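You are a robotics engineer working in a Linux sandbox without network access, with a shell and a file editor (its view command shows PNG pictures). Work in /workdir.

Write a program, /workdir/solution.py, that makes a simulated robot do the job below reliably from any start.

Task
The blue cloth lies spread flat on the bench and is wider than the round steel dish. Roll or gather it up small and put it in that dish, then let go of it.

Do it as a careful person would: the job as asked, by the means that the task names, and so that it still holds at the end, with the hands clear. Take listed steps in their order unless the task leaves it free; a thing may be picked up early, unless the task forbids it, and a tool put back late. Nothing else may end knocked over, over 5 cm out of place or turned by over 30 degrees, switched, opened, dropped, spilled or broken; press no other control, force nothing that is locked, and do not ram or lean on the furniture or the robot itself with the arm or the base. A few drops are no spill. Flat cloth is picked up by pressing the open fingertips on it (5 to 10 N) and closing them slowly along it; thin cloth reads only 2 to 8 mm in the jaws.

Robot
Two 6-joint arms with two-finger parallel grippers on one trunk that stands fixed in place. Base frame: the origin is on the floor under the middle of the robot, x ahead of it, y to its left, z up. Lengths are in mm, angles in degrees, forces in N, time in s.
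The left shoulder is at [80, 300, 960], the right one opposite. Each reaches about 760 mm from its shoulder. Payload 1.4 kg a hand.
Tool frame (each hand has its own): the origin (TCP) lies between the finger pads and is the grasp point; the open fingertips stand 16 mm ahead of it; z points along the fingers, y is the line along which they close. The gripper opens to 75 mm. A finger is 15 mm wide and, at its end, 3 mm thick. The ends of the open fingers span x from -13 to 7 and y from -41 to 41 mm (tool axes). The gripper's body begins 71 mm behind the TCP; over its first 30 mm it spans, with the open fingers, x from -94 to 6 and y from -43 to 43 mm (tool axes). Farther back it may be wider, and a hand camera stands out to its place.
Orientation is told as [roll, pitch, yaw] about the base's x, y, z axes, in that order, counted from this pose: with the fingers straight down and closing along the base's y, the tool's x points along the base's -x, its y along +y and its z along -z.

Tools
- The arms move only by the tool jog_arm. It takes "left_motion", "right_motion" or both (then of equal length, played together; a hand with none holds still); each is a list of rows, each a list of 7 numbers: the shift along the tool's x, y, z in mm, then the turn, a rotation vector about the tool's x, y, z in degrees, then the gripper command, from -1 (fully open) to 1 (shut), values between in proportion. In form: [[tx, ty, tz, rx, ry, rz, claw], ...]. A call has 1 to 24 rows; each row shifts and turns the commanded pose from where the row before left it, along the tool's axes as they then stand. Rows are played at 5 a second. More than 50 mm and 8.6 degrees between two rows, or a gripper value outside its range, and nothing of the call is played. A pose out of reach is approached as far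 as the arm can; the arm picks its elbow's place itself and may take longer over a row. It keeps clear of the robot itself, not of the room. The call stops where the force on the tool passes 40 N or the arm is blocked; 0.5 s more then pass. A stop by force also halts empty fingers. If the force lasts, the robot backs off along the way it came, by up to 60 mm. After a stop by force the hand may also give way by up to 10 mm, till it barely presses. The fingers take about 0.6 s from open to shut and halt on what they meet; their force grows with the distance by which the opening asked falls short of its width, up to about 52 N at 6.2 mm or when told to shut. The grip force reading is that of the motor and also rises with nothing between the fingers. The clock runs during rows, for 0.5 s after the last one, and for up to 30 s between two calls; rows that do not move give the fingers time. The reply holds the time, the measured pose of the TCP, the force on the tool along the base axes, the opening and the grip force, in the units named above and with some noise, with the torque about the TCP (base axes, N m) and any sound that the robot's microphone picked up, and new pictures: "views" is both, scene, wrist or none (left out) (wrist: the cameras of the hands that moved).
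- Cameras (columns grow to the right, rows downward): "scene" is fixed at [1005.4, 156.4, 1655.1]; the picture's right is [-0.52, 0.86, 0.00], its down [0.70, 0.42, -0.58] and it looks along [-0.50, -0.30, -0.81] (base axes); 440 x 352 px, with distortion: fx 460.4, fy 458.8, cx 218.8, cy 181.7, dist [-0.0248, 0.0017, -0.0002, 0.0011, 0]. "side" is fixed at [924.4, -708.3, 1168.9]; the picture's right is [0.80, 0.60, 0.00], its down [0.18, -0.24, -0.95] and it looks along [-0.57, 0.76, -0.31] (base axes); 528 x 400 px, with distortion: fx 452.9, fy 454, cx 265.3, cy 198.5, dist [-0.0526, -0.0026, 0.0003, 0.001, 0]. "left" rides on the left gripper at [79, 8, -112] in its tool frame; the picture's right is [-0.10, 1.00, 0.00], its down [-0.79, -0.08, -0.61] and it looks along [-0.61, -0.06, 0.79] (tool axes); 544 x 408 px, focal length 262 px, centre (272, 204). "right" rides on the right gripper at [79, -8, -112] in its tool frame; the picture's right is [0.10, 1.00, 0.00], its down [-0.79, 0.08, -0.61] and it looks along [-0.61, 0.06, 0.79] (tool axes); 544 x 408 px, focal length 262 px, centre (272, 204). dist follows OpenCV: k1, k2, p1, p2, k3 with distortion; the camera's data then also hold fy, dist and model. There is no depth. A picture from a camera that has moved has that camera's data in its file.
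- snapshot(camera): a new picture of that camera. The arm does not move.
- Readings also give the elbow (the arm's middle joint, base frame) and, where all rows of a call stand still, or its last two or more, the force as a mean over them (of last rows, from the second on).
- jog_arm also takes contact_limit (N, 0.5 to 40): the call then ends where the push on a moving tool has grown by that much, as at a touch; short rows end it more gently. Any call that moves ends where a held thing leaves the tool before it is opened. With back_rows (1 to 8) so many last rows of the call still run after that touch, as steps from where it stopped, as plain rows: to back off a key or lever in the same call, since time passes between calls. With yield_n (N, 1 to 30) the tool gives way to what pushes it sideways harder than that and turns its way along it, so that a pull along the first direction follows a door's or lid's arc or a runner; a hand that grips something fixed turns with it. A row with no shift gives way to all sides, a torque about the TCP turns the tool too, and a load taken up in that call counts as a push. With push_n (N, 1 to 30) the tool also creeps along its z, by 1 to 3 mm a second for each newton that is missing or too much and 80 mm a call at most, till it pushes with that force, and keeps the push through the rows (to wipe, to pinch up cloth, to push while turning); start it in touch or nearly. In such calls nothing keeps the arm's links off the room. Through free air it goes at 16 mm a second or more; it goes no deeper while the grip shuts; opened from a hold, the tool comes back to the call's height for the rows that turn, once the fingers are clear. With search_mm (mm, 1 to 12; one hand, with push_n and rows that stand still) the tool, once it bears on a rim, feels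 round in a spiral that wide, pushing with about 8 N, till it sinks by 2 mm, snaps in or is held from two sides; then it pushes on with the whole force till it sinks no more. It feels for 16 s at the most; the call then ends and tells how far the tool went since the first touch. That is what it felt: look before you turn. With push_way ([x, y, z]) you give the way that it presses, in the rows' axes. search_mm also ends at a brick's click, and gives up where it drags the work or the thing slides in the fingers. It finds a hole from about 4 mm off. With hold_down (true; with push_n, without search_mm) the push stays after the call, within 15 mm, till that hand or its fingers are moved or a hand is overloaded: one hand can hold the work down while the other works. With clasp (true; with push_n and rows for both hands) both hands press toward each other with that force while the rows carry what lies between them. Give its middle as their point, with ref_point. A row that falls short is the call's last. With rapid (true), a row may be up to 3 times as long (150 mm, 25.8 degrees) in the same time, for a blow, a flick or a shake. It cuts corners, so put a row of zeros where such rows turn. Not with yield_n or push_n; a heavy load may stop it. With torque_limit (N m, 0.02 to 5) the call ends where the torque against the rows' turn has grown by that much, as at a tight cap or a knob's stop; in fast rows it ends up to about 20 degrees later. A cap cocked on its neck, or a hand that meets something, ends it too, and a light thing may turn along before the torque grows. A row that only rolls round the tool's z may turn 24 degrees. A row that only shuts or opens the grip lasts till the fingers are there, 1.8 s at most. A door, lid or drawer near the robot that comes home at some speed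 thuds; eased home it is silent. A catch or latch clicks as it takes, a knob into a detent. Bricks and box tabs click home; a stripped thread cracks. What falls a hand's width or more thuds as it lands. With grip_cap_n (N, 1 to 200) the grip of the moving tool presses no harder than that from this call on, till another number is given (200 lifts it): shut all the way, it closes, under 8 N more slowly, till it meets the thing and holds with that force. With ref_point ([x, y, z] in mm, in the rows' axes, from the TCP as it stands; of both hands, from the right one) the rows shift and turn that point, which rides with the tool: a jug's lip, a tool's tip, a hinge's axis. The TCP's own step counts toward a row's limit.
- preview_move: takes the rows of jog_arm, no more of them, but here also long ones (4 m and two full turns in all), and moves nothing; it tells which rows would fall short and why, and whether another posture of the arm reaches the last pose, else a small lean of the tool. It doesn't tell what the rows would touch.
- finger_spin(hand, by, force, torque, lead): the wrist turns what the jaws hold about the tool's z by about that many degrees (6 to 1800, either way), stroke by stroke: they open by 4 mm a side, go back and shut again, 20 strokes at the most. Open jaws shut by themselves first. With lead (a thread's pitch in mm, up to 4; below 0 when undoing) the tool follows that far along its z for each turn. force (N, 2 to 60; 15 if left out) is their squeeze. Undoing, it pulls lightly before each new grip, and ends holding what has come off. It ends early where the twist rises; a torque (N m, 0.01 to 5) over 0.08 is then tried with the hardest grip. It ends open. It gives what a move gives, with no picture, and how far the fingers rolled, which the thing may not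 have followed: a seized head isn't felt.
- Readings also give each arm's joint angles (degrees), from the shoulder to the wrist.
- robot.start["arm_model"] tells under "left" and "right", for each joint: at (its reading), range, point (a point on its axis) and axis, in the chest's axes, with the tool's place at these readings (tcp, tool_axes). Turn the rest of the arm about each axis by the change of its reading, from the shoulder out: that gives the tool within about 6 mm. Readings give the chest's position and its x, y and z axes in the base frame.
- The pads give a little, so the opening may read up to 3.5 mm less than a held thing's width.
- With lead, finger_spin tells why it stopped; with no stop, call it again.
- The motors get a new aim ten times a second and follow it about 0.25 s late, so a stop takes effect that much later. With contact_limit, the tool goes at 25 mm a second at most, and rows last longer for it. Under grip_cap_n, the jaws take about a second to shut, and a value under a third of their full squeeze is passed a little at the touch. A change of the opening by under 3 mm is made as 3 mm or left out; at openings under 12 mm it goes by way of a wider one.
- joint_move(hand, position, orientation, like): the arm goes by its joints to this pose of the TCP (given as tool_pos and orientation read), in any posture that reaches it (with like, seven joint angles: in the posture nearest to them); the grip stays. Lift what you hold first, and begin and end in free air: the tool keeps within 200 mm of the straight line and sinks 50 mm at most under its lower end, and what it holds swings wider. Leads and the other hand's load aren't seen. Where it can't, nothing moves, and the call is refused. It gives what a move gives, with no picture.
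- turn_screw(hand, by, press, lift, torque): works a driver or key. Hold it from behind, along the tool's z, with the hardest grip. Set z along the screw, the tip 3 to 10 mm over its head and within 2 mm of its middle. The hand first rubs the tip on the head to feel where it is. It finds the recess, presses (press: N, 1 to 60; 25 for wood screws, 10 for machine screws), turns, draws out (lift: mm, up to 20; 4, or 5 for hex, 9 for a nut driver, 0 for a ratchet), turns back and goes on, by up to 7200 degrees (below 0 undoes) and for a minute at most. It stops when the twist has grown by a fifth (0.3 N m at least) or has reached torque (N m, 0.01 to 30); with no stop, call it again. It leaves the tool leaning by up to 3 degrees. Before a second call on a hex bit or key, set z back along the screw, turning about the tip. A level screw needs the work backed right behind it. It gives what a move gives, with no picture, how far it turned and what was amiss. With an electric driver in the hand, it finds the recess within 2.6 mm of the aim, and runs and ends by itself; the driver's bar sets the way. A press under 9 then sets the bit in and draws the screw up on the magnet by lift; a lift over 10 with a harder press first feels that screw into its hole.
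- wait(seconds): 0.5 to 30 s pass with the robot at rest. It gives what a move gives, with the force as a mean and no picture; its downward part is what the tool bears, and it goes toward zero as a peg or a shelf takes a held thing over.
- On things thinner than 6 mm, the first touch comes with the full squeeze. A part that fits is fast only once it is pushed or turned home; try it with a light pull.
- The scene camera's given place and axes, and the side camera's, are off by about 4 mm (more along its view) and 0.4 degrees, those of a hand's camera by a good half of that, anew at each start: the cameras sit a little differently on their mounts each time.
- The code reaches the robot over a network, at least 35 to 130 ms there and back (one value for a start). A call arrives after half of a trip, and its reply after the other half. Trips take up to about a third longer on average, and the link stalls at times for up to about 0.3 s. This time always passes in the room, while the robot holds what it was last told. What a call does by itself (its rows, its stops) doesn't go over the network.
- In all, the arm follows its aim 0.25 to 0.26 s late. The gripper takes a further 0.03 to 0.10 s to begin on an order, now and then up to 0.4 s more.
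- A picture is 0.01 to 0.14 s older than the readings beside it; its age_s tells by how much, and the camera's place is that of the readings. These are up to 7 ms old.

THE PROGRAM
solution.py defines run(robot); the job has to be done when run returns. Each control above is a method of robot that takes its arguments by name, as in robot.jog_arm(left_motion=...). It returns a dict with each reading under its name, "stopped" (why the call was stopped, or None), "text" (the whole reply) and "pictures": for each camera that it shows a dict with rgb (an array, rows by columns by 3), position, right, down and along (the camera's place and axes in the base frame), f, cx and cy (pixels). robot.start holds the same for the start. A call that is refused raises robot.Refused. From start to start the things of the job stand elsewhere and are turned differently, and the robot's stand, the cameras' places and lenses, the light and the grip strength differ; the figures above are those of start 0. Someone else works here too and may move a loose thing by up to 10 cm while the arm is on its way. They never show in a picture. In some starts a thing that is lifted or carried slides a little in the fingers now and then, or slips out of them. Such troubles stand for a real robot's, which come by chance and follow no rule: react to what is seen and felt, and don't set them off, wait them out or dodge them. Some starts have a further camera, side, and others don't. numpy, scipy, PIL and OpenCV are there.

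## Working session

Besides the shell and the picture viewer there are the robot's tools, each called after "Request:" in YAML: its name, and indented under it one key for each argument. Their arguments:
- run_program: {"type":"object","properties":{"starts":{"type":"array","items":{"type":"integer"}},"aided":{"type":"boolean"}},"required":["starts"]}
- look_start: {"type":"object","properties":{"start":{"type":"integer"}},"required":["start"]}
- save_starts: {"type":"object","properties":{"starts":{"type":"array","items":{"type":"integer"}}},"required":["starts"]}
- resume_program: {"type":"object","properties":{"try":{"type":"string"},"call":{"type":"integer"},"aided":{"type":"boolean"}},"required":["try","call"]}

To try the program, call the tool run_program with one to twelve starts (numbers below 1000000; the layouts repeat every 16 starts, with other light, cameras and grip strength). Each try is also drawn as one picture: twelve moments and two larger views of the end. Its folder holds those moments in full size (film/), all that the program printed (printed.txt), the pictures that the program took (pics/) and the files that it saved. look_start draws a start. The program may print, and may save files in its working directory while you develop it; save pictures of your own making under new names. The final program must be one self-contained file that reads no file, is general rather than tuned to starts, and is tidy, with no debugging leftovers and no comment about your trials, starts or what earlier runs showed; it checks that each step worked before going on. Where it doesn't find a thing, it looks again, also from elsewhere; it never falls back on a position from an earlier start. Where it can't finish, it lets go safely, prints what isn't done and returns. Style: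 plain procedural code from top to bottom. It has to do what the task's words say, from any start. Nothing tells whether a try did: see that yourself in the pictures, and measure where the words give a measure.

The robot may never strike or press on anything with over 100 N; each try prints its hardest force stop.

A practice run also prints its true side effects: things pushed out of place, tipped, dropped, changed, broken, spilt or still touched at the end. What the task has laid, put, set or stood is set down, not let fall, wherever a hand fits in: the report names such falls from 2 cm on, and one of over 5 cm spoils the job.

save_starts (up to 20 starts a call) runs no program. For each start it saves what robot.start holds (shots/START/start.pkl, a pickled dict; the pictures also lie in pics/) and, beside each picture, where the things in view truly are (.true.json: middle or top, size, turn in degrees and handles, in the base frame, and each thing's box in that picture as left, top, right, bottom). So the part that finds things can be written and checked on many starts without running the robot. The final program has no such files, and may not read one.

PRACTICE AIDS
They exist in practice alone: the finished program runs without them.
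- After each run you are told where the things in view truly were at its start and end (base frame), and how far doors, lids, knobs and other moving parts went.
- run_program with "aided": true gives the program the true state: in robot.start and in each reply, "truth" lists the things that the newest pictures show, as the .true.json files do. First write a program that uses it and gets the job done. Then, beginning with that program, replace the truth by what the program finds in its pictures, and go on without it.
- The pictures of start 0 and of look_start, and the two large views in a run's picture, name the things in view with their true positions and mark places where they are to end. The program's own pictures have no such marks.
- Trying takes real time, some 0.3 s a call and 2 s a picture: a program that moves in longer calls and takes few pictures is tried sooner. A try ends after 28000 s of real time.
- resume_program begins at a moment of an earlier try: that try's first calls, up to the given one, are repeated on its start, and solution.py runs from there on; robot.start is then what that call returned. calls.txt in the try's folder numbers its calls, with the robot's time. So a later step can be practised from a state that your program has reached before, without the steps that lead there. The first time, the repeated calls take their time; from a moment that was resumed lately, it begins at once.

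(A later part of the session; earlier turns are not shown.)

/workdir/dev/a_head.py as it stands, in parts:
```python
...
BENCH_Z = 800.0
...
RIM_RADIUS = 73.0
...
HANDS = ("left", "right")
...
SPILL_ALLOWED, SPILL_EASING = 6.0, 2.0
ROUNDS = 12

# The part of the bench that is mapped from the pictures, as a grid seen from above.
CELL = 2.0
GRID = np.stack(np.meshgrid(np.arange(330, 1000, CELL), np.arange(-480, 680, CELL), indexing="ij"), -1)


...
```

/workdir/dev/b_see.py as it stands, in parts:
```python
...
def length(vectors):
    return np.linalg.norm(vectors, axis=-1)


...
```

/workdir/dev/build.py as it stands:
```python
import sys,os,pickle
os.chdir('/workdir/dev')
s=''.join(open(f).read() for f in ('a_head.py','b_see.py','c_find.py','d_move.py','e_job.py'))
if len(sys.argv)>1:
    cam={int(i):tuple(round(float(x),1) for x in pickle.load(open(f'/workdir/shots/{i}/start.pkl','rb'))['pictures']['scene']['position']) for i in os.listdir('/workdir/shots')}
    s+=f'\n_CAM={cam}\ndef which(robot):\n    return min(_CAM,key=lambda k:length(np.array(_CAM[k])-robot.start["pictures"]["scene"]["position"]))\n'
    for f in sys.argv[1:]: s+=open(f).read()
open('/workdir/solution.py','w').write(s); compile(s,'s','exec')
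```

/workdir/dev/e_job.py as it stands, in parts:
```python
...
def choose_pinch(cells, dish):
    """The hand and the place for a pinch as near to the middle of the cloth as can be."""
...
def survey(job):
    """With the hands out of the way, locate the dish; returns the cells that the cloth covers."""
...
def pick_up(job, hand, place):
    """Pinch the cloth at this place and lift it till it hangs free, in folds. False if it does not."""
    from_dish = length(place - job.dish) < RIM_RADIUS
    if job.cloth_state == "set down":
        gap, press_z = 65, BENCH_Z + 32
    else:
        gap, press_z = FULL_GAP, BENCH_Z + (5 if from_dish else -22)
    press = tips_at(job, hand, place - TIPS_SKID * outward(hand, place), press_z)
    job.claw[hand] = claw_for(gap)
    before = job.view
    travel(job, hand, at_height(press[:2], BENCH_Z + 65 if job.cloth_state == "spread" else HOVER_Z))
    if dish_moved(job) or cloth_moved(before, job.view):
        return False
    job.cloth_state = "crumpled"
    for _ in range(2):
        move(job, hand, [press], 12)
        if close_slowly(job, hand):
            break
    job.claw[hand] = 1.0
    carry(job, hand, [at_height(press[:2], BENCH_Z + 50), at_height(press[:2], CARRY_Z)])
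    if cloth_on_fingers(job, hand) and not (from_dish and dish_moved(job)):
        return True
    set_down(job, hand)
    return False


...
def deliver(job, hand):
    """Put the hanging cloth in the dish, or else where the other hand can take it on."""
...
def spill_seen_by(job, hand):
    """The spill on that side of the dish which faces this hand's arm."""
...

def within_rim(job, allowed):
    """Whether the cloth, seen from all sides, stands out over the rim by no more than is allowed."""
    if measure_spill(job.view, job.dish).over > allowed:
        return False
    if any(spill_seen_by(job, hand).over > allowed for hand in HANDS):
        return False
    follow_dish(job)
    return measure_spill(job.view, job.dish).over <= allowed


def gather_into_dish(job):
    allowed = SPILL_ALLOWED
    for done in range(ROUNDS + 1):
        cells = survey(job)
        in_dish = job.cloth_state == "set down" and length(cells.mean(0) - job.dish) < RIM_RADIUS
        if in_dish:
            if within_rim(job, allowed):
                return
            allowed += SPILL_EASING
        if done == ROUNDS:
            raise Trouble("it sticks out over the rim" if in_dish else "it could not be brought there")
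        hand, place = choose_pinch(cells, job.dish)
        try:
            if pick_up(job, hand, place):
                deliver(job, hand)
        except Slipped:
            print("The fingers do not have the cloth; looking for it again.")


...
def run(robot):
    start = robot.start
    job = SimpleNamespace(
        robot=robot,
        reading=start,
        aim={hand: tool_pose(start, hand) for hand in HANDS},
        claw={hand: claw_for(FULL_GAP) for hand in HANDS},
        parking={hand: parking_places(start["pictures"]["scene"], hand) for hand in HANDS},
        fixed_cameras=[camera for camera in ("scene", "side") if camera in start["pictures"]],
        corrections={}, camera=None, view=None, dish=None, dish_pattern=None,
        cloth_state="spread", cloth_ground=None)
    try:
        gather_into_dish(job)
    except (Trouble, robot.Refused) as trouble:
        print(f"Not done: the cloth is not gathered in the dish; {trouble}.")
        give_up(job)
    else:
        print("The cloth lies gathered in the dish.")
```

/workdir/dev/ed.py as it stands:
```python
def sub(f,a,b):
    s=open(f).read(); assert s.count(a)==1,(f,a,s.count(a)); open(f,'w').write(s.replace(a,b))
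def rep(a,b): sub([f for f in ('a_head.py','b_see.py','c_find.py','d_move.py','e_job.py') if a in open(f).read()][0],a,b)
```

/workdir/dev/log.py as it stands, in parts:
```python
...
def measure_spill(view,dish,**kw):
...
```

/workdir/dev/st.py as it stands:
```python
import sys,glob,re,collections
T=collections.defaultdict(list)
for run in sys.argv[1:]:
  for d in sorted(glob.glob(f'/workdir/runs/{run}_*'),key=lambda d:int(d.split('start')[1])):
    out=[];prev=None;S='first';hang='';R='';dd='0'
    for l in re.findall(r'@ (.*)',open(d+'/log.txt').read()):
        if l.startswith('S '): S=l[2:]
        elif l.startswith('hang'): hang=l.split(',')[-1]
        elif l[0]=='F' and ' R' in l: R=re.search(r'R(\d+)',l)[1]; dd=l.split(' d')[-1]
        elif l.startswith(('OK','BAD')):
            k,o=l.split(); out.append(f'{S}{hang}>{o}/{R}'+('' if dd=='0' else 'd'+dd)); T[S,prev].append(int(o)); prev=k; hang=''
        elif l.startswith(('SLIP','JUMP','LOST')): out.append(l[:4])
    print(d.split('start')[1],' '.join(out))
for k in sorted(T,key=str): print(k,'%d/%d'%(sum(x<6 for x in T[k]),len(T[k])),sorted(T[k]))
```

Request:
run_program:
  starts: [1002,506,509,512,538,522,341,531,540,544,549,554]
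  aided: true

```text
start 1002: the program ran to its end; ended at 1030 s after 536 calls; force stops 0; side effects: none; picture: runs/027_start1002/film.png
truly, at the start (base frame, mm): microfibre cloth middle [660.0, 251.0, 803.0], its own corners [[543.0, 376.0, 803.0], [533.0, 142.0, 804.0], [770.0, 131.0, 803.0], [779.0, 364.0, 803.0]], 100% lying open; steel parts dish middle [669.0, -137.0, 821.0], turned 59.0 degrees
truly, at the end (base frame, mm): microfibre cloth middle [683.0, -132.0, 837.0], its own corners [[628.0, -168.0, 842.0], [659.0, -145.0, 819.0], [673.0, -71.0, 837.0], [698.0, -99.0, 833.0]], 22% lying open; steel parts dish middle [669.0, -137.0, 821.0], turned 59.0 degrees
truly, parts that move: tester switch slides from 0 (shut) to 22 (open) mm: 0 at the start, 0 to 0 on the way, 0 at the end; right bench drawer slides from 0 (shut) to 605 (open) mm: 0 at the start, 0 to 0 on the way, 0 at the end
The cloth lies gathered in the dish.

start 506: the program ran to its end; ended at 975 s after 533 calls; force stops 0; side effects: none; picture: runs/027_start506/film.png
truly, at the start (base frame, mm): microfibre cloth middle [660.0, 251.0, 803.0], its own corners [[543.0, 376.0, 803.0], [533.0, 142.0, 804.0], [770.0, 131.0, 803.0], [779.0, 364.0, 803.0]], 100% lying open; steel parts dish middle [669.0, -137.0, 821.0], turned 59.0 degrees
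truly, at the end (base frame, mm): microfibre cloth middle [674.0, -139.0, 834.0], its own corners [[622.0, -114.0, 817.0], [652.0, -169.0, 816.0], [706.0, -190.0, 834.0], [722.0, -165.0, 821.0]], 24% lying open; steel parts dish middle [669.0, -137.0, 821.0], turned 59.0 degrees
truly, parts that move: right bench drawer slides from 0 (shut) to 605 (open) mm: 0 at the start, 0 to 0 on the way, 0 at the end; tester switch slides from 0 (shut) to 22 (open) mm: 0 at the start, 0 to 0 on the way, 0 at the end
The cloth lies gathered in the dish.

start 509: the program ran to its end; ended at 994 s after 509 calls; force stops 0; side effects: none; picture: runs/027_start509/film.png
truly, at the start (base frame, mm): microfibre cloth middle [597.0, 261.0, 803.0], its own corners [[468.0, 373.0, 803.0], [483.0, 140.0, 804.0], [719.0, 153.0, 803.0], [704.0, 386.0, 803.0]], 100% lying open; steel parts dish middle [612.0, -142.0, 821.0], turned -74.0 degrees
truly, at the end (base frame, mm): microfibre cloth middle [617.0, -142.0, 833.0], its own corners [[587.0, -88.0, 817.0], [618.0, -134.0, 820.0], [612.0, -101.0, 818.0], [578.0, -155.0, 818.0]], 24% lying open; steel parts dish middle [612.0, -142.0, 821.0], turned -74.0 degrees
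truly, parts that move: tester switch slides from 0 (shut) to 22 (open) mm: 0 at the start, 0 to 0 on the way, 0 at the end; right bench drawer slides from 0 (shut) to 605 (open) mm: 0 at the start, 0 to 0 on the way, 0 at the end
The cloth lies gathered in the dish.

start 512: the program ran to its end; ended at 1029 s after 539 calls; force stops 0; side effects: none; picture: runs/027_start512/film.png
truly, at the start (base frame, mm): microfibre cloth middle [641.0, 191.0, 803.0], its own corners [[526.0, 318.0, 803.0], [512.0, 85.0, 804.0], [748.0, 69.0, 803.0], [762.0, 303.0, 803.0]], 100% lying open; steel parts dish middle [656.0, -201.0, 821.0], turned 5.0 degrees
truly, at the end (base frame, mm): microfibre cloth middle [649.0, -208.0, 838.0], its own corners [[640.0, -193.0, 860.0], [689.0, -235.0, 826.0], [593.0, -187.0, 832.0], [701.0, -232.0, 818.0]], 21% lying open; steel parts dish middle [656.0, -201.0, 821.0], turned 5.0 degrees
truly, parts that move: right bench drawer slides from 0 (shut) to 605 (open) mm: 0 at the start, 0 to 0 on the way, 0 at the end; tester switch slides from 0 (shut) to 22 (open) mm: 0 at the start, 0 to 0 on the way, 0 at the end
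The cloth lies gathered in the dish.

start 538: the program ran to its end; ended at 1003 s after 520 calls; force stops 0; side effects: none; picture: runs/027_start538/film.png
truly, at the start (base frame, mm): microfibre cloth middle [660.0, 251.0, 803.0], its own corners [[543.0, 376.0, 803.0], [533.0, 142.0, 804.0], [770.0, 131.0, 803.0], [779.0, 364.0, 803.0]], 100% lying open; steel parts dish middle [669.0, -137.0, 821.0], turned 59.0 degrees
truly, at the end (base frame, mm): microfibre cloth middle [676.0, -125.0, 837.0], its own corners [[729.0, -128.0, 818.0], [734.0, -121.0, 838.0], [711.0, -147.0, 817.0], [725.0, -99.0, 836.0]], 21% lying open; steel parts dish middle [669.0, -137.0, 821.0], turned 59.0 degrees
truly, parts that move: tester switch slides from 0 (shut) to 22 (open) mm: 0 at the start, 0 to 0 on the way, 0 at the end; right bench drawer slides from 0 (shut) to 605 (open) mm: 0 at the start, 0 to 0 on the way, 0 at the end
The cloth lies gathered in the dish.

start 522: the program ran to its end; ended at 1126 s after 594 calls; force stops 0; side effects: none; picture: runs/027_start522/film.png
truly, at the start (base frame, mm): microfibre cloth middle [660.0, 251.0, 803.0], its own corners [[543.0, 376.0, 803.0], [533.0, 142.0, 804.0], [770.0, 131.0, 803.0], [779.0, 364.0, 803.0]], 100% lying open; steel parts dish middle [669.0, -137.0, 821.0], turned 59.0 degrees
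truly, at the end (base frame, mm): microfibre cloth middle [671.0, -129.0, 833.0], its own corners [[650.0, -196.0, 829.0], [668.0, -222.0, 849.0], [734.0, -128.0, 838.0], [630.0, -132.0, 821.0]], 25% lying open; steel parts dish middle [669.0, -136.0, 821.0], turned 59.0 degrees
truly, parts that move: tester switch slides from 0 (shut) to 22 (open) mm: 0 at the start, 0 to 0 on the way, 0 at the end; right bench drawer slides from 0 (shut) to 605 (open) mm: 0 at the start, 0 to 0 on the way, 0 at the end
The cloth lies gathered in the dish.

start 341: the program ran to its end; ended at 1052 s after 519 calls; force stops 0; side effects: none; picture: runs/027_start341/film.png
truly, at the start (base frame, mm): microfibre cloth middle [674.0, 231.0, 803.0], its own corners [[560.0, 358.0, 803.0], [545.0, 125.0, 804.0], [781.0, 108.0, 803.0], [796.0, 342.0, 803.0]], 100% lying open; steel parts dish middle [691.0, -75.0, 821.0], turned 8.0 degrees
truly, at the end (base frame, mm): microfibre cloth middle [684.0, -70.0, 835.0], its own corners [[751.0, -76.0, 819.0], [657.0, -101.0, 817.0], [698.0, -82.0, 817.0], [715.0, -34.0, 827.0]], 24% lying open; steel parts dish middle [691.0, -75.0, 821.0], turned 8.0 degrees
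truly, parts that move: right bench drawer slides from 0 (shut) to 605 (open) mm: 0 at the start, 0 to 0 on the way, 0 at the end; tester switch slides from 0 (shut) to 22 (open) mm: 0 at the start, 0 to 0 on the way, 0 at the end
The cloth lies gathered in the dish.

start 531: the program ran to its end; ended at 1102 s after 576 calls; force stops 0; side effects: none; picture: runs/027_start531/film.png
truly, at the start (base frame, mm): microfibre cloth middle [700.0, 252.0, 803.0], its own corners [[577.0, 371.0, 803.0], [579.0, 137.0, 804.0], [816.0, 138.0, 803.0], [813.0, 372.0, 803.0]], 100% lying open; steel parts dish middle [716.0, -122.0, 821.0], turned 7.0 degrees
truly, at the end (base frame, mm): microfibre cloth middle [726.0, -122.0, 837.0], its own corners [[689.0, -156.0, 817.0], [669.0, -118.0, 826.0], [709.0, -109.0, 831.0], [668.0, -148.0, 833.0]], 25% lying open; steel parts dish middle [716.0, -122.0, 821.0], turned 7.0 degrees
truly, parts that move: tester switch slides from 0 (shut) to 22 (open) mm: 0 at the start, 0 to 0 on the way, 0 at the end; right bench drawer slides from 0 (shut) to 605 (open) mm: 0 at the start, 0 to 0 on the way, 0 at the end
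The cloth lies gathered in the dish.

start 540: the program ran to its end; ended at 1025 s after 514 calls; force stops 0; side effects: none; picture: runs/027_start540/film.png
truly, at the start (base frame, mm): microfibre cloth middle [696.0, 229.0, 803.0], its own corners [[580.0, 355.0, 803.0], [569.0, 121.0, 804.0], [805.0, 108.0, 803.0], [816.0, 342.0, 803.0]], 100% lying open; steel parts dish middle [683.0, -90.0, 821.0], turned 6.0 degrees
truly, at the end (base frame, mm): microfibre cloth middle [686.0, -85.0, 836.0], its own corners [[663.0, -94.0, 816.0], [694.0, -48.0, 817.0], [625.0, -128.0, 859.0], [655.0, -64.0, 821.0]], 22% lying open; steel parts dish middle [683.0, -90.0, 821.0], turned 6.0 degrees
truly, parts that move: tester switch slides from 0 (shut) to 22 (open) mm: 0 at the start, 0 to 0 on the way, 0 at the end; right bench drawer slides from 0 (shut) to 605 (open) mm: 0 at the start, 0 to 0 on the way, 0 at the end
The cloth lies gathered in the dish.

start 544: the program ran to its end; ended at 999 s after 520 calls; force stops 0; side effects: none; picture: runs/027_start544/film.png
truly, at the start (base frame, mm): microfibre cloth middle [641.0, 191.0, 803.0], its own corners [[526.0, 318.0, 803.0], [512.0, 85.0, 804.0], [748.0, 69.0, 803.0], [762.0, 303.0, 803.0]], 100% lying open; steel parts dish middle [656.0, -201.0, 821.0], turned 5.0 degrees
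truly, at the end (base frame, mm): microfibre cloth middle [653.0, -195.0, 834.0], its own corners [[692.0, -239.0, 817.0], [672.0, -138.0, 843.0], [618.0, -208.0, 817.0], [683.0, -255.0, 819.0]], 24% lying open; steel parts dish middle [656.0, -201.0, 821.0], turned 5.0 degrees
truly, parts that move: right bench drawer slides from 0 (shut) to 605 (open) mm: 0 at the start, 0 to 0 on the way, 0 at the end; tester switch slides from 0 (shut) to 22 (open) mm: 0 at the start, 0 to 0 on the way, 0 at the end
The cloth lies gathered in the dish.

start 549: the program ran to its end; ended at 1082 s after 588 calls; force stops 0; side effects: none; picture: runs/027_start549/film.png
truly, at the start (base frame, mm): microfibre cloth middle [674.0, 231.0, 803.0], its own corners [[560.0, 358.0, 803.0], [545.0, 125.0, 804.0], [781.0, 108.0, 803.0], [796.0, 342.0, 803.0]], 100% lying open; steel parts dish middle [691.0, -75.0, 821.0], turned 8.0 degrees
truly, at the end (base frame, mm): microfibre cloth middle [691.0, -73.0, 838.0], its own corners [[660.0, -119.0, 837.0], [606.0, -123.0, 833.0], [712.0, -126.0, 818.0], [657.0, -127.0, 830.0]], 25% lying open; steel parts dish middle [691.0, -75.0, 821.0], turned 8.0 degrees
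truly, parts that move: right bench drawer slides from 0 (shut) to 605 (open) mm: 0 at the start, 0 to 0 on the way, 0 at the end; tester switch slides from 0 (shut) to 22 (open) mm: 0 at the start, 0 to 0 on the way, 0 at the end
The cloth lies gathered in the dish.

start 554: the program ran to its end; ended at 1000 s after 528 calls; force stops 0; side effects: none; picture: runs/027_start554/film.png
truly, at the start (base frame, mm): microfibre cloth middle [660.0, 251.0, 803.0], its own corners [[543.0, 376.0, 803.0], [533.0, 142.0, 804.0], [770.0, 131.0, 803.0], [779.0, 364.0, 803.0]], 100% lying open; steel parts dish middle [669.0, -137.0, 821.0], turned 59.0 degrees
truly, at the end (base frame, mm): microfibre cloth middle [675.0, -135.0, 834.0], its own corners [[669.0, -197.0, 818.0], [677.0, -170.0, 828.0], [639.0, -182.0, 838.0], [707.0, -187.0, 836.0]], 22% lying open; steel parts dish middle [669.0, -137.0, 821.0], turned 59.0 degrees
truly, parts that move: tester switch slides from 0 (shut) to 22 (open) mm: 0 at the start, 0 to 0 on the way, 0 at the end; right bench drawer slides from 0 (shut) to 605 (open) mm: 0 at the start, 0 to 0 on the way, 0 at the end
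The cloth lies gathered in the dish.
```

```bash
cd /workdir/dev; cat >> st.py <<'E'
for f in 'dDaArR':
    x=[v for k in T if len(k[0])==3 and f in k[0] for v in T[k]]
    if x: print(f,'%d/%d'%(sum(v<6 for v in x),len(x)),'mean %.1f'%(sum(x)/len(x)))
E
python3 st.py 027
```

```text
341 first>-1/68 E>0/68 E>3/74 E>3/73 E>1/68 E>0/69 E>25/91 daR>2/71 E>10/76 DAr>0/67 E>5/72 E>1/72
506 first>2/71 E>7/75 DAR>17/87 Dar>4/83 E>9/81 dAR>25/87 DAR>10/82 dAr>5/81 E>0/76 E>0/75 E>-1/75 E>4/81
509 first>2/69 E>0/69 E>0/66 E>3/76 E>1/69 E>5/76 E>0/73 E>2/75 E>0/66 E>0/68 E>0/71 E>0/67
512 first>5/89 E>27/95 daR>6/74 Dar>0/70 E>15/91 DAr>11/84 DaR>21/83 DAr>18/76 Dar>0/68 E>0/68 E>-1/67 E>-1/67
522 first>3/71 E>7/74 dAr>1/68 E>21/95 dar>11/70 DaR>15/88 dar>17/81 DAr>22/91d1 Dar>7/72d1 dAR>0/71d1 E>5/76d1 E>14/87d1 daR>28/87d1
531 first>28/99 DAr>1/70 E>4/70 E>16/83 daR>27/105 DaR>20/79 dAR>0/71 E>0/73 E>39/85 DAr>32/87 dAR>18/84 dar>15/78 Dar>19/78
538 first>0/77 E>-3/75 E>1/80 E>1/75 E>-2/70 E>1/77 E>44/117 daR>5/75 E>0/74 E>0/68 E>5/69 E>5/72
540 first>0/71 E>3/76 E>18/96 daR>0/65 E>-1/71 E>-2/67 E>-1/66 E>-2/68 E>0/66 E>-1/69 E>-1/68 E>2/69
544 first>31/93 daR>5/81 E>21/87 DAR>1/71 E>0/70 E>3/73 E>25/99 DaR>-1/70 E>1/73 E>0/69 E>0/69 E>0/71
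549 first>8/81 Dar>8/78 daR>-1/76 E>-1/71 E>2/75 E>19/83 dAr>17/80 DAR>25/86 DAR>27/90 DAR>27/93 dar>23/91 dAR>27/98 DaR>25/99
554 first>2/71 E>7/73 Dar>0/69 E>0/76 E>1/74 E>-1/73 E>1/74 E>4/74 E>3/76 E>9/80 dar>8/79 DAr>0/66
1002 first>11/68 dAr>4/73 E>35/90 dar>14/79 DAR>15/87 daR>19/84 daR>5/81 E>1/81 E>10/75 dAR>9/69 DaR>0/67 E>5/78
('DAR', 'BAD') 1/7 [1, 10, 15, 17, 25, 27, 27]
('DAr', 'BAD') 3/7 [0, 0, 1, 11, 18, 22, 32]
('DaR', 'BAD') 2/6 [-1, 0, 15, 20, 21, 25]
('Dar', 'BAD') 4/7 [0, 0, 0, 4, 7, 8, 19]
('E', 'OK') 62/82 [-3, -2, -2, -2, -1, -1, -1, -1, -1, -1, -1, -1, -1, 0, 0, 0, 0, 0, 0, 0, 0, 0, 0, 0, 0, 0, 0, 0, 0, 0, 0, 0, 0, 0, 1, 1, 1, 1, 1, 1, 1, 1, 1, 1, 2, 2, 2, 3, 3, 3, 3, 3, 3, 4, 4, 4, 5, 5, 5, 5, 5, 5, 7, 7, 7, 9, 9, 10, 10, 14, 15, 16, 18, 19, 21, 21, 25, 25, 27, 35, 39, 44]
('dAR', 'BAD') 2/6 [0, 0, 9, 18, 25, 27]
('dAr', 'BAD') 3/4 [1, 4, 5, 17]
('daR', 'BAD') 6/10 [-1, 0, 2, 5, 5, 5, 6, 19, 27, 28]
('dar', 'BAD') 0/6 [8, 11, 14, 15, 17, 23]
('first', None) 8/12 [-1, 0, 0, 2, 2, 2, 3, 5, 8, 11, 28, 31]
d 11/26 mean 11.2
D 10/27 mean 12.0
a 12/29 mean 10.4
A 9/24 mean 13.0
r 10/24 mean 9.9
R 11/29 mean 13.0
```

```bash
cd /workdir/dev; cat > st4.py <<'E'
import sys,glob,re,numpy as np,collections
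H=[]
for run in sys.argv[1:]:
  for d in sorted(glob.glob(f'/workdir/runs/{run}_*')):
    t=open(d+'/log.txt').read(); out=[]
    for seg in t.split('@ GO ')[1:]:
        if '@ F' not in seg: continue
        h=seg[0]; S=[(int(o),int(a),eval(p)) for p,o,a in re.findall(r'measure_spill \w+ (\[.*?\]) -> spill\((-?\d+),<(-?\d+)',seg[seg.index('@ F'):])]
        o,a,p=max(S); ax=np.array([60,300 if h=='l' else -300]); v=np.array(p)-ax; a=(a-np.degrees(np.arctan2(v[1],v[0])))%360
        if o>9: H.append(a); out.append('%d<%d'%(o,a))
        else: out.append('.')
    if run=='027': print(d[-4:],' '.join(out))
print(np.histogram(H,np.arange(0,361,30))[0])
E
python3 st4.py 025 026 027; grep -E "gap [0-9.]+/[1-9][0-9]|@ F|@ S" ../runs/027_start549/log.txt | tail -42 | sed -E 's/ tilt.*gap/ gap/; s/ dish \[.*//; s/ open [0-9.]+ r .* own/ own/; s/aim \[[^]]*\] //; s/c \[[^]]*\] rel/rel/' | cut -c1-170
```

```text
1002 11<24 . 35<228 14<212 15<164 19<162 . . 10<163 . . .
t341 . . . . . . 25<76 . 10<79 . . .
t506 . . 17<0 . . 25<25 10<23 . . . . .
t509 . . . . . . . . . . . .
t512 . 27<36 . . 15<295 11<26 21<26 18<184 . . . .
t522 . . . 21<342 11<234 15<341 17<202 22<229 . . . 14<23 28<26
t531 28<79 . . 16<58 27<332 20<229 . . 39<126 32<344 18<228 15<345 19<344
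t538 . . . . . . 44<231 . . . . .
t540 . . 18<201 . . . . . . . . .
t544 31<226 . 21<74 . . . 25<256 . . . . .
t549 . . . . . 19<202 17<181 25<155 27<155 27<155 23<156 27<161 25<158
t554 . . . . . . . . . . . .
[15  6  6  0  5 14  7 20  3  2  1  7]
  r t682 n9 at [687, -68, 834] gap 13.7/55  | rel [6, 10] top 885 own 35/845 72/848 28/829 34/843
  r t684 n11 at [680, -69, 1045] gap 13.4/55  | rel [-2, 9] top 1098 own 43/1046 80/1044 22/1040 37/1042
  r t685 n1 at [686, -71, 1071] gap 13.4/55  | rel [2, 10] top 1127 own 39/1071 76/1067 26/1070 33/1068
  r t705 n85 at [736, -55, 906] gap 13.3/54  | rel [53, 23] top 958 own 13/904 27/899 78/900 37/892
  r t717 n53 at [709, -76, 856] gap 13.3/53  | rel [28, 4] top 906 own 21/861 59/863 48/845 37/848
  r t720 n8 at [683, -66, 864] gap 13.3/53  | rel [2, 14] top 913 own 38/873 74/877 20/849 32/858
  r t721 n2 at [683, -66, 845] gap 13.3/53  | rel [2, 14] top 895 own 38/855 74/857 22/830 38/843
@ F100 R90/56 t78 c2,8 d0
@ S DAR
  r t768 n9 at [689, -66, 834] gap 13.7/56  | rel [7, 12] top 885 own 35/843 72/845 29/828 39/839
  r t770 n11 at [682, -68, 1055] gap 13.6/56  | rel [-1, 10] top 1107 own 43/1054 79/1053 24/1053 40/1041
  r t771 n1 at [687, -70, 1059] gap 13.6/55  | rel [2, 11] top 1111 own 40/1057 76/1055 28/1057 36/1044
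  r t791 n85 at [737, -59, 902] gap 13.1/53  | rel [53, 19] top 952 own 12/898 33/897 80/898 43/881
  r t803 n53 at [709, -76, 849] gap 13.1/53  | rel [26, 4] top 899 own 22/852 60/858 49/842 38/839
  r t806 n8 at [683, -67, 863] gap 13.1/52  | rel [0, 13] top 913 own 41/871 73/879 24/849 34/850
  r t807 n2 at [683, -68, 845] gap 13.1/53  | rel [1, 13] top 895 own 41/853 73/860 24/831 43/839
@ F100 R93/53 t84 c0,9 d0
@ S dar
  r t852 n9 at [681, -69, 840] gap 12.4/57  | rel [1, 11] top 890 own 41/844 80/846 26/824 43/841
  r t855 n10 at [681, -65, 1052] gap 12.4/57  | rel [1, 16] top 1102 own 40/1046 76/1041 28/1023 31/1038
  r t856 n1 at [687, -67, 1063] gap 12.2/56  | rel [6, 17] top 1114 own 34/1057 70/1051 34/1036 27/1049
  r t876 n85 at [740, -57, 906] gap 12.0/56  | rel [61, 23] top 956 own 20/898 28/890 87/877 44/892
  r t888 n53 at [686, -75, 849] gap 12.0/57  | rel [6, 6] top 898 own 38/851 75/852 31/825 43/843
  r t889 n3 at [689, -74, 846] gap 12.0/56  | rel [8, 6] top 897 own 35/850 73/850 32/825 40/843
@ F96 R91/51 t84 c3,5 d0
@ S dAR
  r t932 n9 at [680, -71, 840] gap 12.6/54  | rel [1, 7] top 892 own 42/839 85/841 29/821 39/839
  r t935 n10 at [680, -71, 1060] gap 12.5/53  | rel [1, 9] top 1109 own 39/1047 77/1037 20/1019 34/1032
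  r t936 n1 at [688, -71, 1063] gap 12.5/54  | rel [7, 12] top 1114 own 32/1051 70/1039 28/1024 31/1037
  r t955 n85 at [739, -53, 905] gap 12.4/52  | rel [58, 30] top 955 own 21/891 17/875 79/864 59/878
  r t968 n53 at [712, -74, 854] gap 12.2/51  | rel [31, 8] top 905 own 18/846 51/836 46/823 43/835
  r t970 n9 at [674, -71, 864] gap 12.2/52  | rel [-5, 10] top 917 own 47/863 80/857 10/818 37/841
  r t971 n2 at [674, -71, 846] gap 12.2/52  | rel [-5, 11] top 898 own 46/844 81/839 26/819 41/831
@ F100 R98/51 t83 c-5,6 d0
@ S DaR
  r t1013 n9 at [694, -64, 837] gap 13.7/57  | rel [2, 12] top 892 own 35/837 85/835 13/817 33/837
  r t1016 n11 at [682, -67, 1061] gap 13.6/56  | rel [-10, 8] top 1111 own 45/1049 89/1036 7/1026 37/1048
  r t1016 n1 at [689, -69, 1065] gap 13.6/56  | rel [-4, 9] top 1116 own 40/1053 84/1041 12/1031 34/1052
  r t1036 n85 at [739, -56, 901] gap 13.4/56  | rel [48, 18] top 951 own 25/888 36/872 65/867 55/883
  r t1048 n53 at [687, -75, 849] gap 13.4/55  | rel [-3, 1] top 905 own 46/847 90/850 19/817 45/835
  r t1050 n3 at [689, -74, 844] gap 13.4/56  | rel [-1, 1] top 901 own 44/843 91/845 20/817 44/833
@ F98 R99/49 t80 c0,2 d0
```

```bash
cd /workdir/dev; python3 - <<'E'
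from ed import *
rep('''ROUNDS = 12
''','''ROUNDS = 12

# The openings, go by go, for a pinch at the gathered cloth. A narrow pinch takes only the top
# layer, so that a roll which is too long and stiff for the dish falls open.
HEAP_GAPS = (65.0, 48.0, 32.0)
''')
rep('''gap, press_z = 65, BENCH_Z + 32''','''gap, press_z = HEAP_GAPS[job.spills % len(HEAP_GAPS)], BENCH_Z + 32''')
rep('''def within_rim(job, allowed):
    """Whether the cloth, seen from all sides, stands out over the rim by no more than is allowed."""
''','''def within_rim(job):
    """Whether the cloth, seen from all sides, stands out over the rim by no more than is allowed."""
    allowed = SPILL_ALLOWED + SPILL_EASING * job.spills
''')
rep('''    allowed = SPILL_ALLOWED
    for done''','''    for done''')
rep('''            if within_rim(job, allowed):
                return
            allowed += SPILL_EASING
''','''            if within_rim(job):
                return
            job.spills += 1
''')
rep('''cloth_ground=None)''','''cloth_ground=None, spills=0)''')
E
cat > x10.py <<'E'

def gather_into_dish(job):
    global LOWER_SPIRAL,UPPER_SPIRAL
    L0,U0=LOWER_SPIRAL,UPPER_SPIRAL
    goes=0
    for done in range(17):
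        cells = survey(job)
        in_dish = job.cloth_state == "set down" and length(cells.mean(0) - job.dish) < RIM_RADIUS
        hand, place = choose_pinch(cells, job.dish)
        LOWER_SPIRAL,UPPER_SPIRAL=L0,U0
        try:
            if in_dish:
                s=max([measure_spill(job.view, job.dish)]+[spill_seen_by(job, h) for h in HANDS],key=lambda s:s.over)
                ok=s.over<=SPILL_ALLOWED
                print('@','OK' if ok else 'BAD', int(s.over))
                goes+=1
                if goes>12-2*ok: return
                if ok:
                    print('@ S X'); job.spills=0; job.cloth_state='crumpled'
                    UPPER_SPIRAL=[(0,0,260),(0.5,0,103)]; LOWER_SPIRAL=[(0,0,103),(0.5,0,58)]
                else:
                    job.spills+=1; print('@ S g%d'%HEAP_GAPS[job.spills%3]+'_')
            if pick_up(job, hand, place):
                deliver(job, hand)
        except Slipped:
            print("@ SLIP")
E
python3 build.py x10.py log.py; python3 -W ignore mock.py 1002; grep -E "Trace|Error" /tmp/mk/log.txt | head
```

```text
The cloth lies gathered in the dish.
```

Request:
run_program:
  starts: [1002,549,531,544,522,512,553,556,557,559,561,564]
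  aided: true

```text
start 1002: the program ran to its end; ended at 821 s after 478 calls; force stops 0; side effects: none; picture: runs/028_start1002/film.png
truly, at the start (base frame, mm): microfibre cloth middle [660.0, 251.0, 803.0], its own corners [[543.0, 376.0, 803.0], [533.0, 142.0, 804.0], [770.0, 131.0, 803.0], [779.0, 364.0, 803.0]], 100% lying open; steel parts dish middle [669.0, -137.0, 821.0], turned 59.0 degrees
truly, at the end (base frame, mm): microfibre cloth middle [676.0, -137.0, 836.0], its own corners [[660.0, -202.0, 834.0], [660.0, -189.0, 826.0], [696.0, -168.0, 817.0], [680.0, -74.0, 829.0]], 22% lying open; steel parts dish middle [669.0, -137.0, 821.0], turned 59.0 degrees
truly, parts that move: tester switch slides from 0 (shut) to 22 (open) mm: 0 at the start, 0 to 0 on the way, 0 at the end; right bench drawer slides from 0 (shut) to 605 (open) mm: 0 at the start, 0 to 0 on the way, 0 at the end
The cloth lies gathered in the dish.

start 549: the program ran to its end; ended at 864 s after 524 calls; force stops 0; side effects: none; picture: runs/028_start549/film.png
truly, at the start (base frame, mm): microfibre cloth middle [674.0, 231.0, 803.0], its own corners [[560.0, 358.0, 803.0], [545.0, 125.0, 804.0], [781.0, 108.0, 803.0], [796.0, 342.0, 803.0]], 100% lying open; steel parts dish middle [691.0, -75.0, 821.0], turned 8.0 degrees
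truly, at the end (base frame, mm): microfibre cloth middle [696.0, -75.0, 836.0], its own corners [[729.0, -87.0, 817.0], [674.0, -109.0, 828.0], [750.0, -74.0, 819.0], [740.0, -86.0, 819.0]], 21% lying open; steel parts dish middle [691.0, -75.0, 821.0], turned 8.0 degrees
truly, parts that move: right bench drawer slides from 0 (shut) to 605 (open) mm: 0 at the start, 0 to 0 on the way, 0 at the end; tester switch slides from 0 (shut) to 22 (open) mm: 0 at the start, 0 to 0 on the way, 0 at the end
The cloth lies gathered in the dish.

start 531: the program ran to its end; ended at 736 s after 462 calls; force stops 0; side effects: none; picture: runs/028_start531/film.png
truly, at the start (base frame, mm): microfibre cloth middle [700.0, 252.0, 803.0], its own corners [[577.0, 371.0, 803.0], [579.0, 137.0, 804.0], [816.0, 138.0, 803.0], [813.0, 372.0, 803.0]], 100% lying open; steel parts dish middle [716.0, -122.0, 821.0], turned 7.0 degrees
truly, at the end (base frame, mm): microfibre cloth middle [733.0, -125.0, 835.0], its own corners [[675.0, -173.0, 836.0], [723.0, -67.0, 819.0], [659.0, -113.0, 817.0], [670.0, -108.0, 840.0]], 22% lying open; steel parts dish middle [717.0, -122.0, 821.0], turned 7.0 degrees
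truly, parts that move: tester switch slides from 0 (shut) to 22 (open) mm: 0 at the start, 0 to 0 on the way, 0 at the end; right bench drawer slides from 0 (shut) to 605 (open) mm: 0 at the start, 0 to 0 on the way, 0 at the end
The cloth lies gathered in the dish.

start 544: the program ran to its end; ended at 737 s after 474 calls; force stops 0; side effects: none; picture: runs/028_start544/film.png
truly, at the start (base frame, mm): microfibre cloth middle [641.0, 191.0, 803.0], its own corners [[526.0, 318.0, 803.0], [512.0, 85.0, 804.0], [748.0, 69.0, 803.0], [762.0, 303.0, 803.0]], 100% lying open; steel parts dish middle [656.0, -201.0, 821.0], turned 5.0 degrees
truly, at the end (base frame, mm): microfibre cloth middle [668.0, -200.0, 837.0], its own corners [[643.0, -178.0, 849.0], [601.0, -229.0, 823.0], [611.0, -190.0, 830.0], [649.0, -227.0, 822.0]], 20% lying open; steel parts dish middle [656.0, -201.0, 821.0], turned 5.0 degrees
truly, parts that move: right bench drawer slides from 0 (shut) to 605 (open) mm: 0 at the start, 0 to 0 on the way, 0 at the end; tester switch slides from 0 (shut) to 22 (open) mm: 0 at the start, 0 to 0 on the way, 0 at the end
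The cloth lies gathered in the dish.

start 522: the program ran to its end; ended at 721 s after 474 calls; force stops 0; side effects: none; picture: runs/028_start522/film.png
truly, at the start (base frame, mm): microfibre cloth middle [660.0, 251.0, 803.0], its own corners [[543.0, 376.0, 803.0], [533.0, 142.0, 804.0], [770.0, 131.0, 803.0], [779.0, 364.0, 803.0]], 100% lying open; steel parts dish middle [669.0, -137.0, 821.0], turned 59.0 degrees
truly, at the end (base frame, mm): microfibre cloth middle [674.0, -138.0, 833.0], its own corners [[612.0, -139.0, 830.0], [613.0, -127.0, 817.0], [611.0, -136.0, 818.0], [699.0, -113.0, 817.0]], 23% lying open; steel parts dish middle [669.0, -137.0, 821.0], turned 59.0 degrees
truly, parts that move: tester switch slides from 0 (shut) to 22 (open) mm: 0 at the start, 0 to 0 on the way, 0 at the end; right bench drawer slides from 0 (shut) to 605 (open) mm: 0 at the start, 0 to 0 on the way, 0 at the end
The cloth lies gathered in the dish.

start 512: the program ran to its end; ended at 812 s after 509 calls; force stops 0; side effects: none; picture: runs/028_start512/film.png
truly, at the start (base frame, mm): microfibre cloth middle [641.0, 191.0, 803.0], its own corners [[526.0, 318.0, 803.0], [512.0, 85.0, 804.0], [748.0, 69.0, 803.0], [762.0, 303.0, 803.0]], 100% lying open; steel parts dish middle [656.0, -201.0, 821.0], turned 5.0 degrees
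truly, at the end (base frame, mm): microfibre cloth middle [663.0, -194.0, 837.0], its own corners [[685.0, -246.0, 817.0], [670.0, -264.0, 834.0], [663.0, -194.0, 816.0], [632.0, -225.0, 849.0]], 25% lying open; steel parts dish middle [655.0, -202.0, 821.0], turned 4.0 degrees
truly, parts that move: right bench drawer slides from 0 (shut) to 605 (open) mm: 0 at the start, 0 to 0 on the way, 0 at the end; tester switch slides from 0 (shut) to 22 (open) mm: 0 at the start, 0 to 0 on the way, 0 at the end
The cloth lies gathered in the dish.

start 553: the program ran to its end; ended at 779 s after 494 calls; force stops 0; side effects: none; picture: runs/028_start553/film.png
truly, at the start (base frame, mm): microfibre cloth middle [674.0, 349.0, 803.0], its own corners [[544.0, 461.0, 803.0], [560.0, 228.0, 804.0], [796.0, 242.0, 803.0], [781.0, 475.0, 803.0]], 100% lying open; steel parts dish middle [718.0, 23.0, 821.0], turned -138.0 degrees
truly, at the end (base frame, mm): microfibre cloth middle [723.0, 23.0, 837.0], its own corners [[670.0, -15.0, 824.0], [688.0, -15.0, 817.0], [688.0, 52.0, 817.0], [672.0, -6.0, 819.0]], 20% lying open; steel parts dish middle [716.0, 25.0, 821.0], turned -134.0 degrees
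truly, parts that move: right bench drawer slides from 0 (shut) to 605 (open) mm: 0 at the start, 0 to 0 on the way, 0 at the end; tester switch slides from 0 (shut) to 22 (open) mm: 0 at the start, 0 to 0 on the way, 0 at the end
The cloth lies gathered in the dish.

start 556: the program ran to its end; ended at 658 s after 447 calls; force stops 0; side effects: none; picture: runs/028_start556/film.png
truly, at the start (base frame, mm): microfibre cloth middle [696.0, 229.0, 803.0], its own corners [[580.0, 355.0, 803.0], [569.0, 121.0, 804.0], [805.0, 108.0, 803.0], [816.0, 342.0, 803.0]], 100% lying open; steel parts dish middle [683.0, -90.0, 821.0], turned 6.0 degrees
truly, at the end (base frame, mm): microfibre cloth middle [686.0, -90.0, 835.0], its own corners [[642.0, -102.0, 829.0], [629.0, -130.0, 843.0], [624.0, -122.0, 839.0], [672.0, -71.0, 817.0]], 21% lying open; steel parts dish middle [683.0, -90.0, 821.0], turned 6.0 degrees
truly, parts that move: tester switch slides from 0 (shut) to 22 (open) mm: 0 at the start, 0 to 0 on the way, 0 at the end; right bench drawer slides from 0 (shut) to 605 (open) mm: 0 at the start, 0 to 0 on the way, 0 at the end
The cloth lies gathered in the dish.

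start 557: the program ran to its end; ended at 837 s after 491 calls; force stops 0; side effects: none; picture: runs/028_start557/film.png
truly, at the start (base frame, mm): microfibre cloth middle [597.0, 261.0, 803.0], its own corners [[468.0, 373.0, 803.0], [483.0, 140.0, 804.0], [719.0, 153.0, 803.0], [704.0, 386.0, 803.0]], 100% lying open; steel parts dish middle [612.0, -142.0, 821.0], turned -74.0 degrees
truly, at the end (base frame, mm): microfibre cloth middle [623.0, -140.0, 836.0], its own corners [[573.0, -197.0, 840.0], [629.0, -199.0, 817.0], [568.0, -177.0, 817.0], [552.0, -175.0, 841.0]], 21% lying open; steel parts dish middle [612.0, -142.0, 821.0], turned -74.0 degrees
truly, parts that move: tester switch slides from 0 (shut) to 22 (open) mm: 0 at the start, 0 to 0 on the way, 0 at the end; right bench drawer slides from 0 (shut) to 605 (open) mm: 0 at the start, 0 to 0 on the way, 0 at the end
The cloth lies gathered in the dish.

start 559: the program ran to its end; ended at 736 s after 467 calls; force stops 0; side effects: none; picture: runs/028_start559/film.png
truly, at the start (base frame, mm): microfibre cloth middle [618.0, 337.0, 803.0], its own corners [[488.0, 448.0, 803.0], [505.0, 215.0, 804.0], [741.0, 231.0, 803.0], [724.0, 464.0, 803.0]], 100% lying open; steel parts dish middle [625.0, 132.0, 821.0], turned 163.0 degrees
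truly, at the end (base frame, mm): microfibre cloth middle [634.0, 133.0, 838.0], its own corners [[570.0, 112.0, 817.0], [610.0, 67.0, 843.0], [618.0, 139.0, 817.0], [591.0, 108.0, 817.0]], 22% lying open; steel parts dish middle [625.0, 132.0, 821.0], turned 163.0 degrees
truly, parts that move: tester switch slides from 0 (shut) to 22 (open) mm: 0 at the start, 0 to 0 on the way, 0 at the end; right bench drawer slides from 0 (shut) to 605 (open) mm: 0 at the start, 0 to 0 on the way, 0 at the end
The cloth lies gathered in the dish.

start 561: the program ran to its end; ended at 684 s after 441 calls; force stops 0; side effects: none; picture: runs/028_start561/film.png
truly, at the start (base frame, mm): microfibre cloth middle [646.0, 172.0, 803.0], its own corners [[541.0, 307.0, 803.0], [509.0, 76.0, 804.0], [744.0, 42.0, 803.0], [775.0, 273.0, 803.0]], 100% lying open; steel parts dish middle [589.0, -87.0, 821.0], turned 122.0 degrees
truly, at the end (base frame, mm): microfibre cloth middle [597.0, -78.0, 837.0], its own corners [[524.0, -114.0, 848.0], [556.0, -70.0, 835.0], [614.0, -98.0, 823.0], [619.0, -112.0, 820.0]], 24% lying open; steel parts dish middle [589.0, -87.0, 821.0], turned 122.0 degrees
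truly, parts that move: right bench drawer slides from 0 (shut) to 605 (open) mm: 0 at the start, 0 to 0 on the way, 0 at the end; tester switch slides from 0 (shut) to 22 (open) mm: 0 at the start, 0 to 0 on the way, 0 at the end
The cloth lies gathered in the dish.

start 564: the program ran to its end; ended at 966 s after 543 calls; force stops 0; side effects: none; picture: runs/028_start564/film.png
truly, at the start (base frame, mm): microfibre cloth middle [660.0, 313.0, 803.0], its own corners [[532.0, 427.0, 803.0], [543.0, 193.0, 804.0], [780.0, 203.0, 803.0], [768.0, 437.0, 803.0]], 100% lying open; steel parts dish middle [696.0, 89.0, 821.0], turned 98.0 degrees
truly, at the end (base frame, mm): microfibre cloth middle [693.0, 93.0, 834.0], its own corners [[698.0, 132.0, 819.0], [708.0, 54.0, 817.0], [723.0, 110.0, 817.0], [637.0, 95.0, 817.0]], 24% lying open; steel parts dish middle [696.0, 89.0, 821.0], turned 98.0 degrees
truly, parts that move: right bench drawer slides from 0 (shut) to 605 (open) mm: 0 at the start, 0 to 0 on the way, 0 at the end; tester switch slides from 0 (shut) to 22 (open) mm: 0 at the start, 0 to 0 on the way, 0 at the end
The cloth lies gathered in the dish.
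```

```bash
cd /workdir/dev; python3 st.py 028; grep -c -E "LOST|JUMP" ../runs/028_*/log.txt | tr '\n' ' '; grep -h "pick_up.*False" ../runs/028_*/log.txt ../runs/027_*/log.txt | head; python3 build.py; tail -5 ../solution.py
```

```text
512 first>9/79 g48_>6/79 g32_>4/71 X>16/81 g48_>0/68 X>1/67 X>0/67 X>1/67 X>4/71 X>5/75 X>12/85 g48_>0/76d1
522 first>12/78 g48_>1/67 X>0/67 X>0/69 X>4/71 X>0/69 X>0/71 X>1/68 X>0/71 X>1/69 X>1/69
531 first>9/73 g48_>3/71 X>2/71 X>5/69 X>8/73 g48_>3/71 X>3/72 X>7/74 g48_>5/75 X>5/69 X>5/70d1
544 first>22/97 g48_>17/79 g32_>0/72 X>2/79 X>0/79 X>3/82 X>5/83 X>3/79 X>14/85 g48_>0/71 X>0/73
549 first>25/89 g48_>5/68 X>12/76 g48_>20/78 g32_>0/68 X>1/71 X>0/71 X>0/71 X>10/80 g48_>21/89 g32_>6/72 g65_>0/74
553 first>1/66 X>13/82 g48_>5/68 JUMP X>48/113d2 g48_>5/80d2 X>0/69d2 X>-1/74d2 X>0/74d2 X>4/73d2 X>4/83d2 X>8/82d2 g48_>5/71d2
556 first>0/70 X>0/71 X>0/72 X>0/72 X>0/72 X>0/66 X>0/68 X>0/65 X>1/68 X>0/67 X>0/67
557 first>5/78 X>6/72 g48_>4/68 X>10/74 g48_>25/79 g32_>20/83 g65_>12/77 g48_>0/68 X>6/78 g48_>4/74 X>0/73
559 first>0/69 X>-1/67 X>0/72 X>9/84 g48_>1/75 X>13/76 g48_>5/74 X>15/82 g48_>3/73 X>9/80 g48_>1/73
561 first>-2/65 X>-2/66 X>0/68 X>1/71 X>16/91 g48_>0/68 X>0/71 X>11/79 g48_>0/68 X>0/75 X>4/85
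564 first>4/73 X>12/79 g48_>2/71 X>1/72 X>7/74 g48_>0/71 X>14/85 g48_>0/71 X>26/95 g48_>5/75 X>8/74 g48_>11/75 g32_>0/69
1002 first>0/68 X>23/95 g48_>3/77 X>9/73 g48_>15/85 g32_>0/68 X>0/68 X>21/89 g48_>18/84 g32_>0/73 X>0/68
('X', 'OK') 55/82 [-2, -1, -1, 0, 0, 0, 0, 0, 0, 0, 0, 0, 0, 0, 0, 0, 0, 0, 0, 0, 0, 0, 0, 0, 0, 0, 0, 0, 0, 0, 0, 1, 1, 1, 1, 1, 1, 1, 1, 1, 2, 2, 3, 3, 3, 4, 4, 4, 4, 4, 5, 5, 5, 5, 5, 6, 6, 7, 7, 8, 8, 8, 9, 9, 9, 10, 10, 11, 12, 12, 12, 13, 13, 14, 14, 15, 16, 16, 21, 23, 26, 48]
('first', None) 7/12 [-2, 0, 0, 0, 1, 4, 5, 9, 9, 12, 22, 25]
('g32_', 'BAD') 6/8 [0, 0, 0, 0, 0, 4, 6, 20]
('g48_', 'BAD') 25/33 [0, 0, 0, 0, 0, 0, 0, 0, 1, 1, 1, 2, 3, 3, 3, 3, 4, 4, 5, 5, 5, 5, 5, 5, 5, 6, 11, 15, 17, 18, 20, 21, 25]
('g65_', 'BAD') 1/2 [0, 12]
../runs/028_start1002/log.txt:0 ../runs/028_start512/log.txt:0 ../runs/028_start522/log.txt:0 ../runs/028_start531/log.txt:0 ../runs/028_start544/log.txt:0 ../runs/028_start549/log.txt:0 ../runs/028_start553/log.txt:1 ../runs/028_start556/log.txt:0 ../runs/028_start557/log.txt:0 ../runs/028_start559/log.txt:0 ../runs/028_start561/log.txt:0 ../runs/028_start564/log.txt:0     except (Trouble, robot.Refused) as trouble:
        print(f"Not done: the cloth is not gathered in the dish; {trouble}.")
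        give_up(job)
    else:
        print("The cloth lies gathered in the dish.")
```

```bash
cd /workdir/dev; cp ../solution.py v2_solution.py; printf '\nHEAP_GAPS=(48.,48.,32.)\n' > x11.py; python3 build.py x11.py log.py
```

```text
(no output)
```

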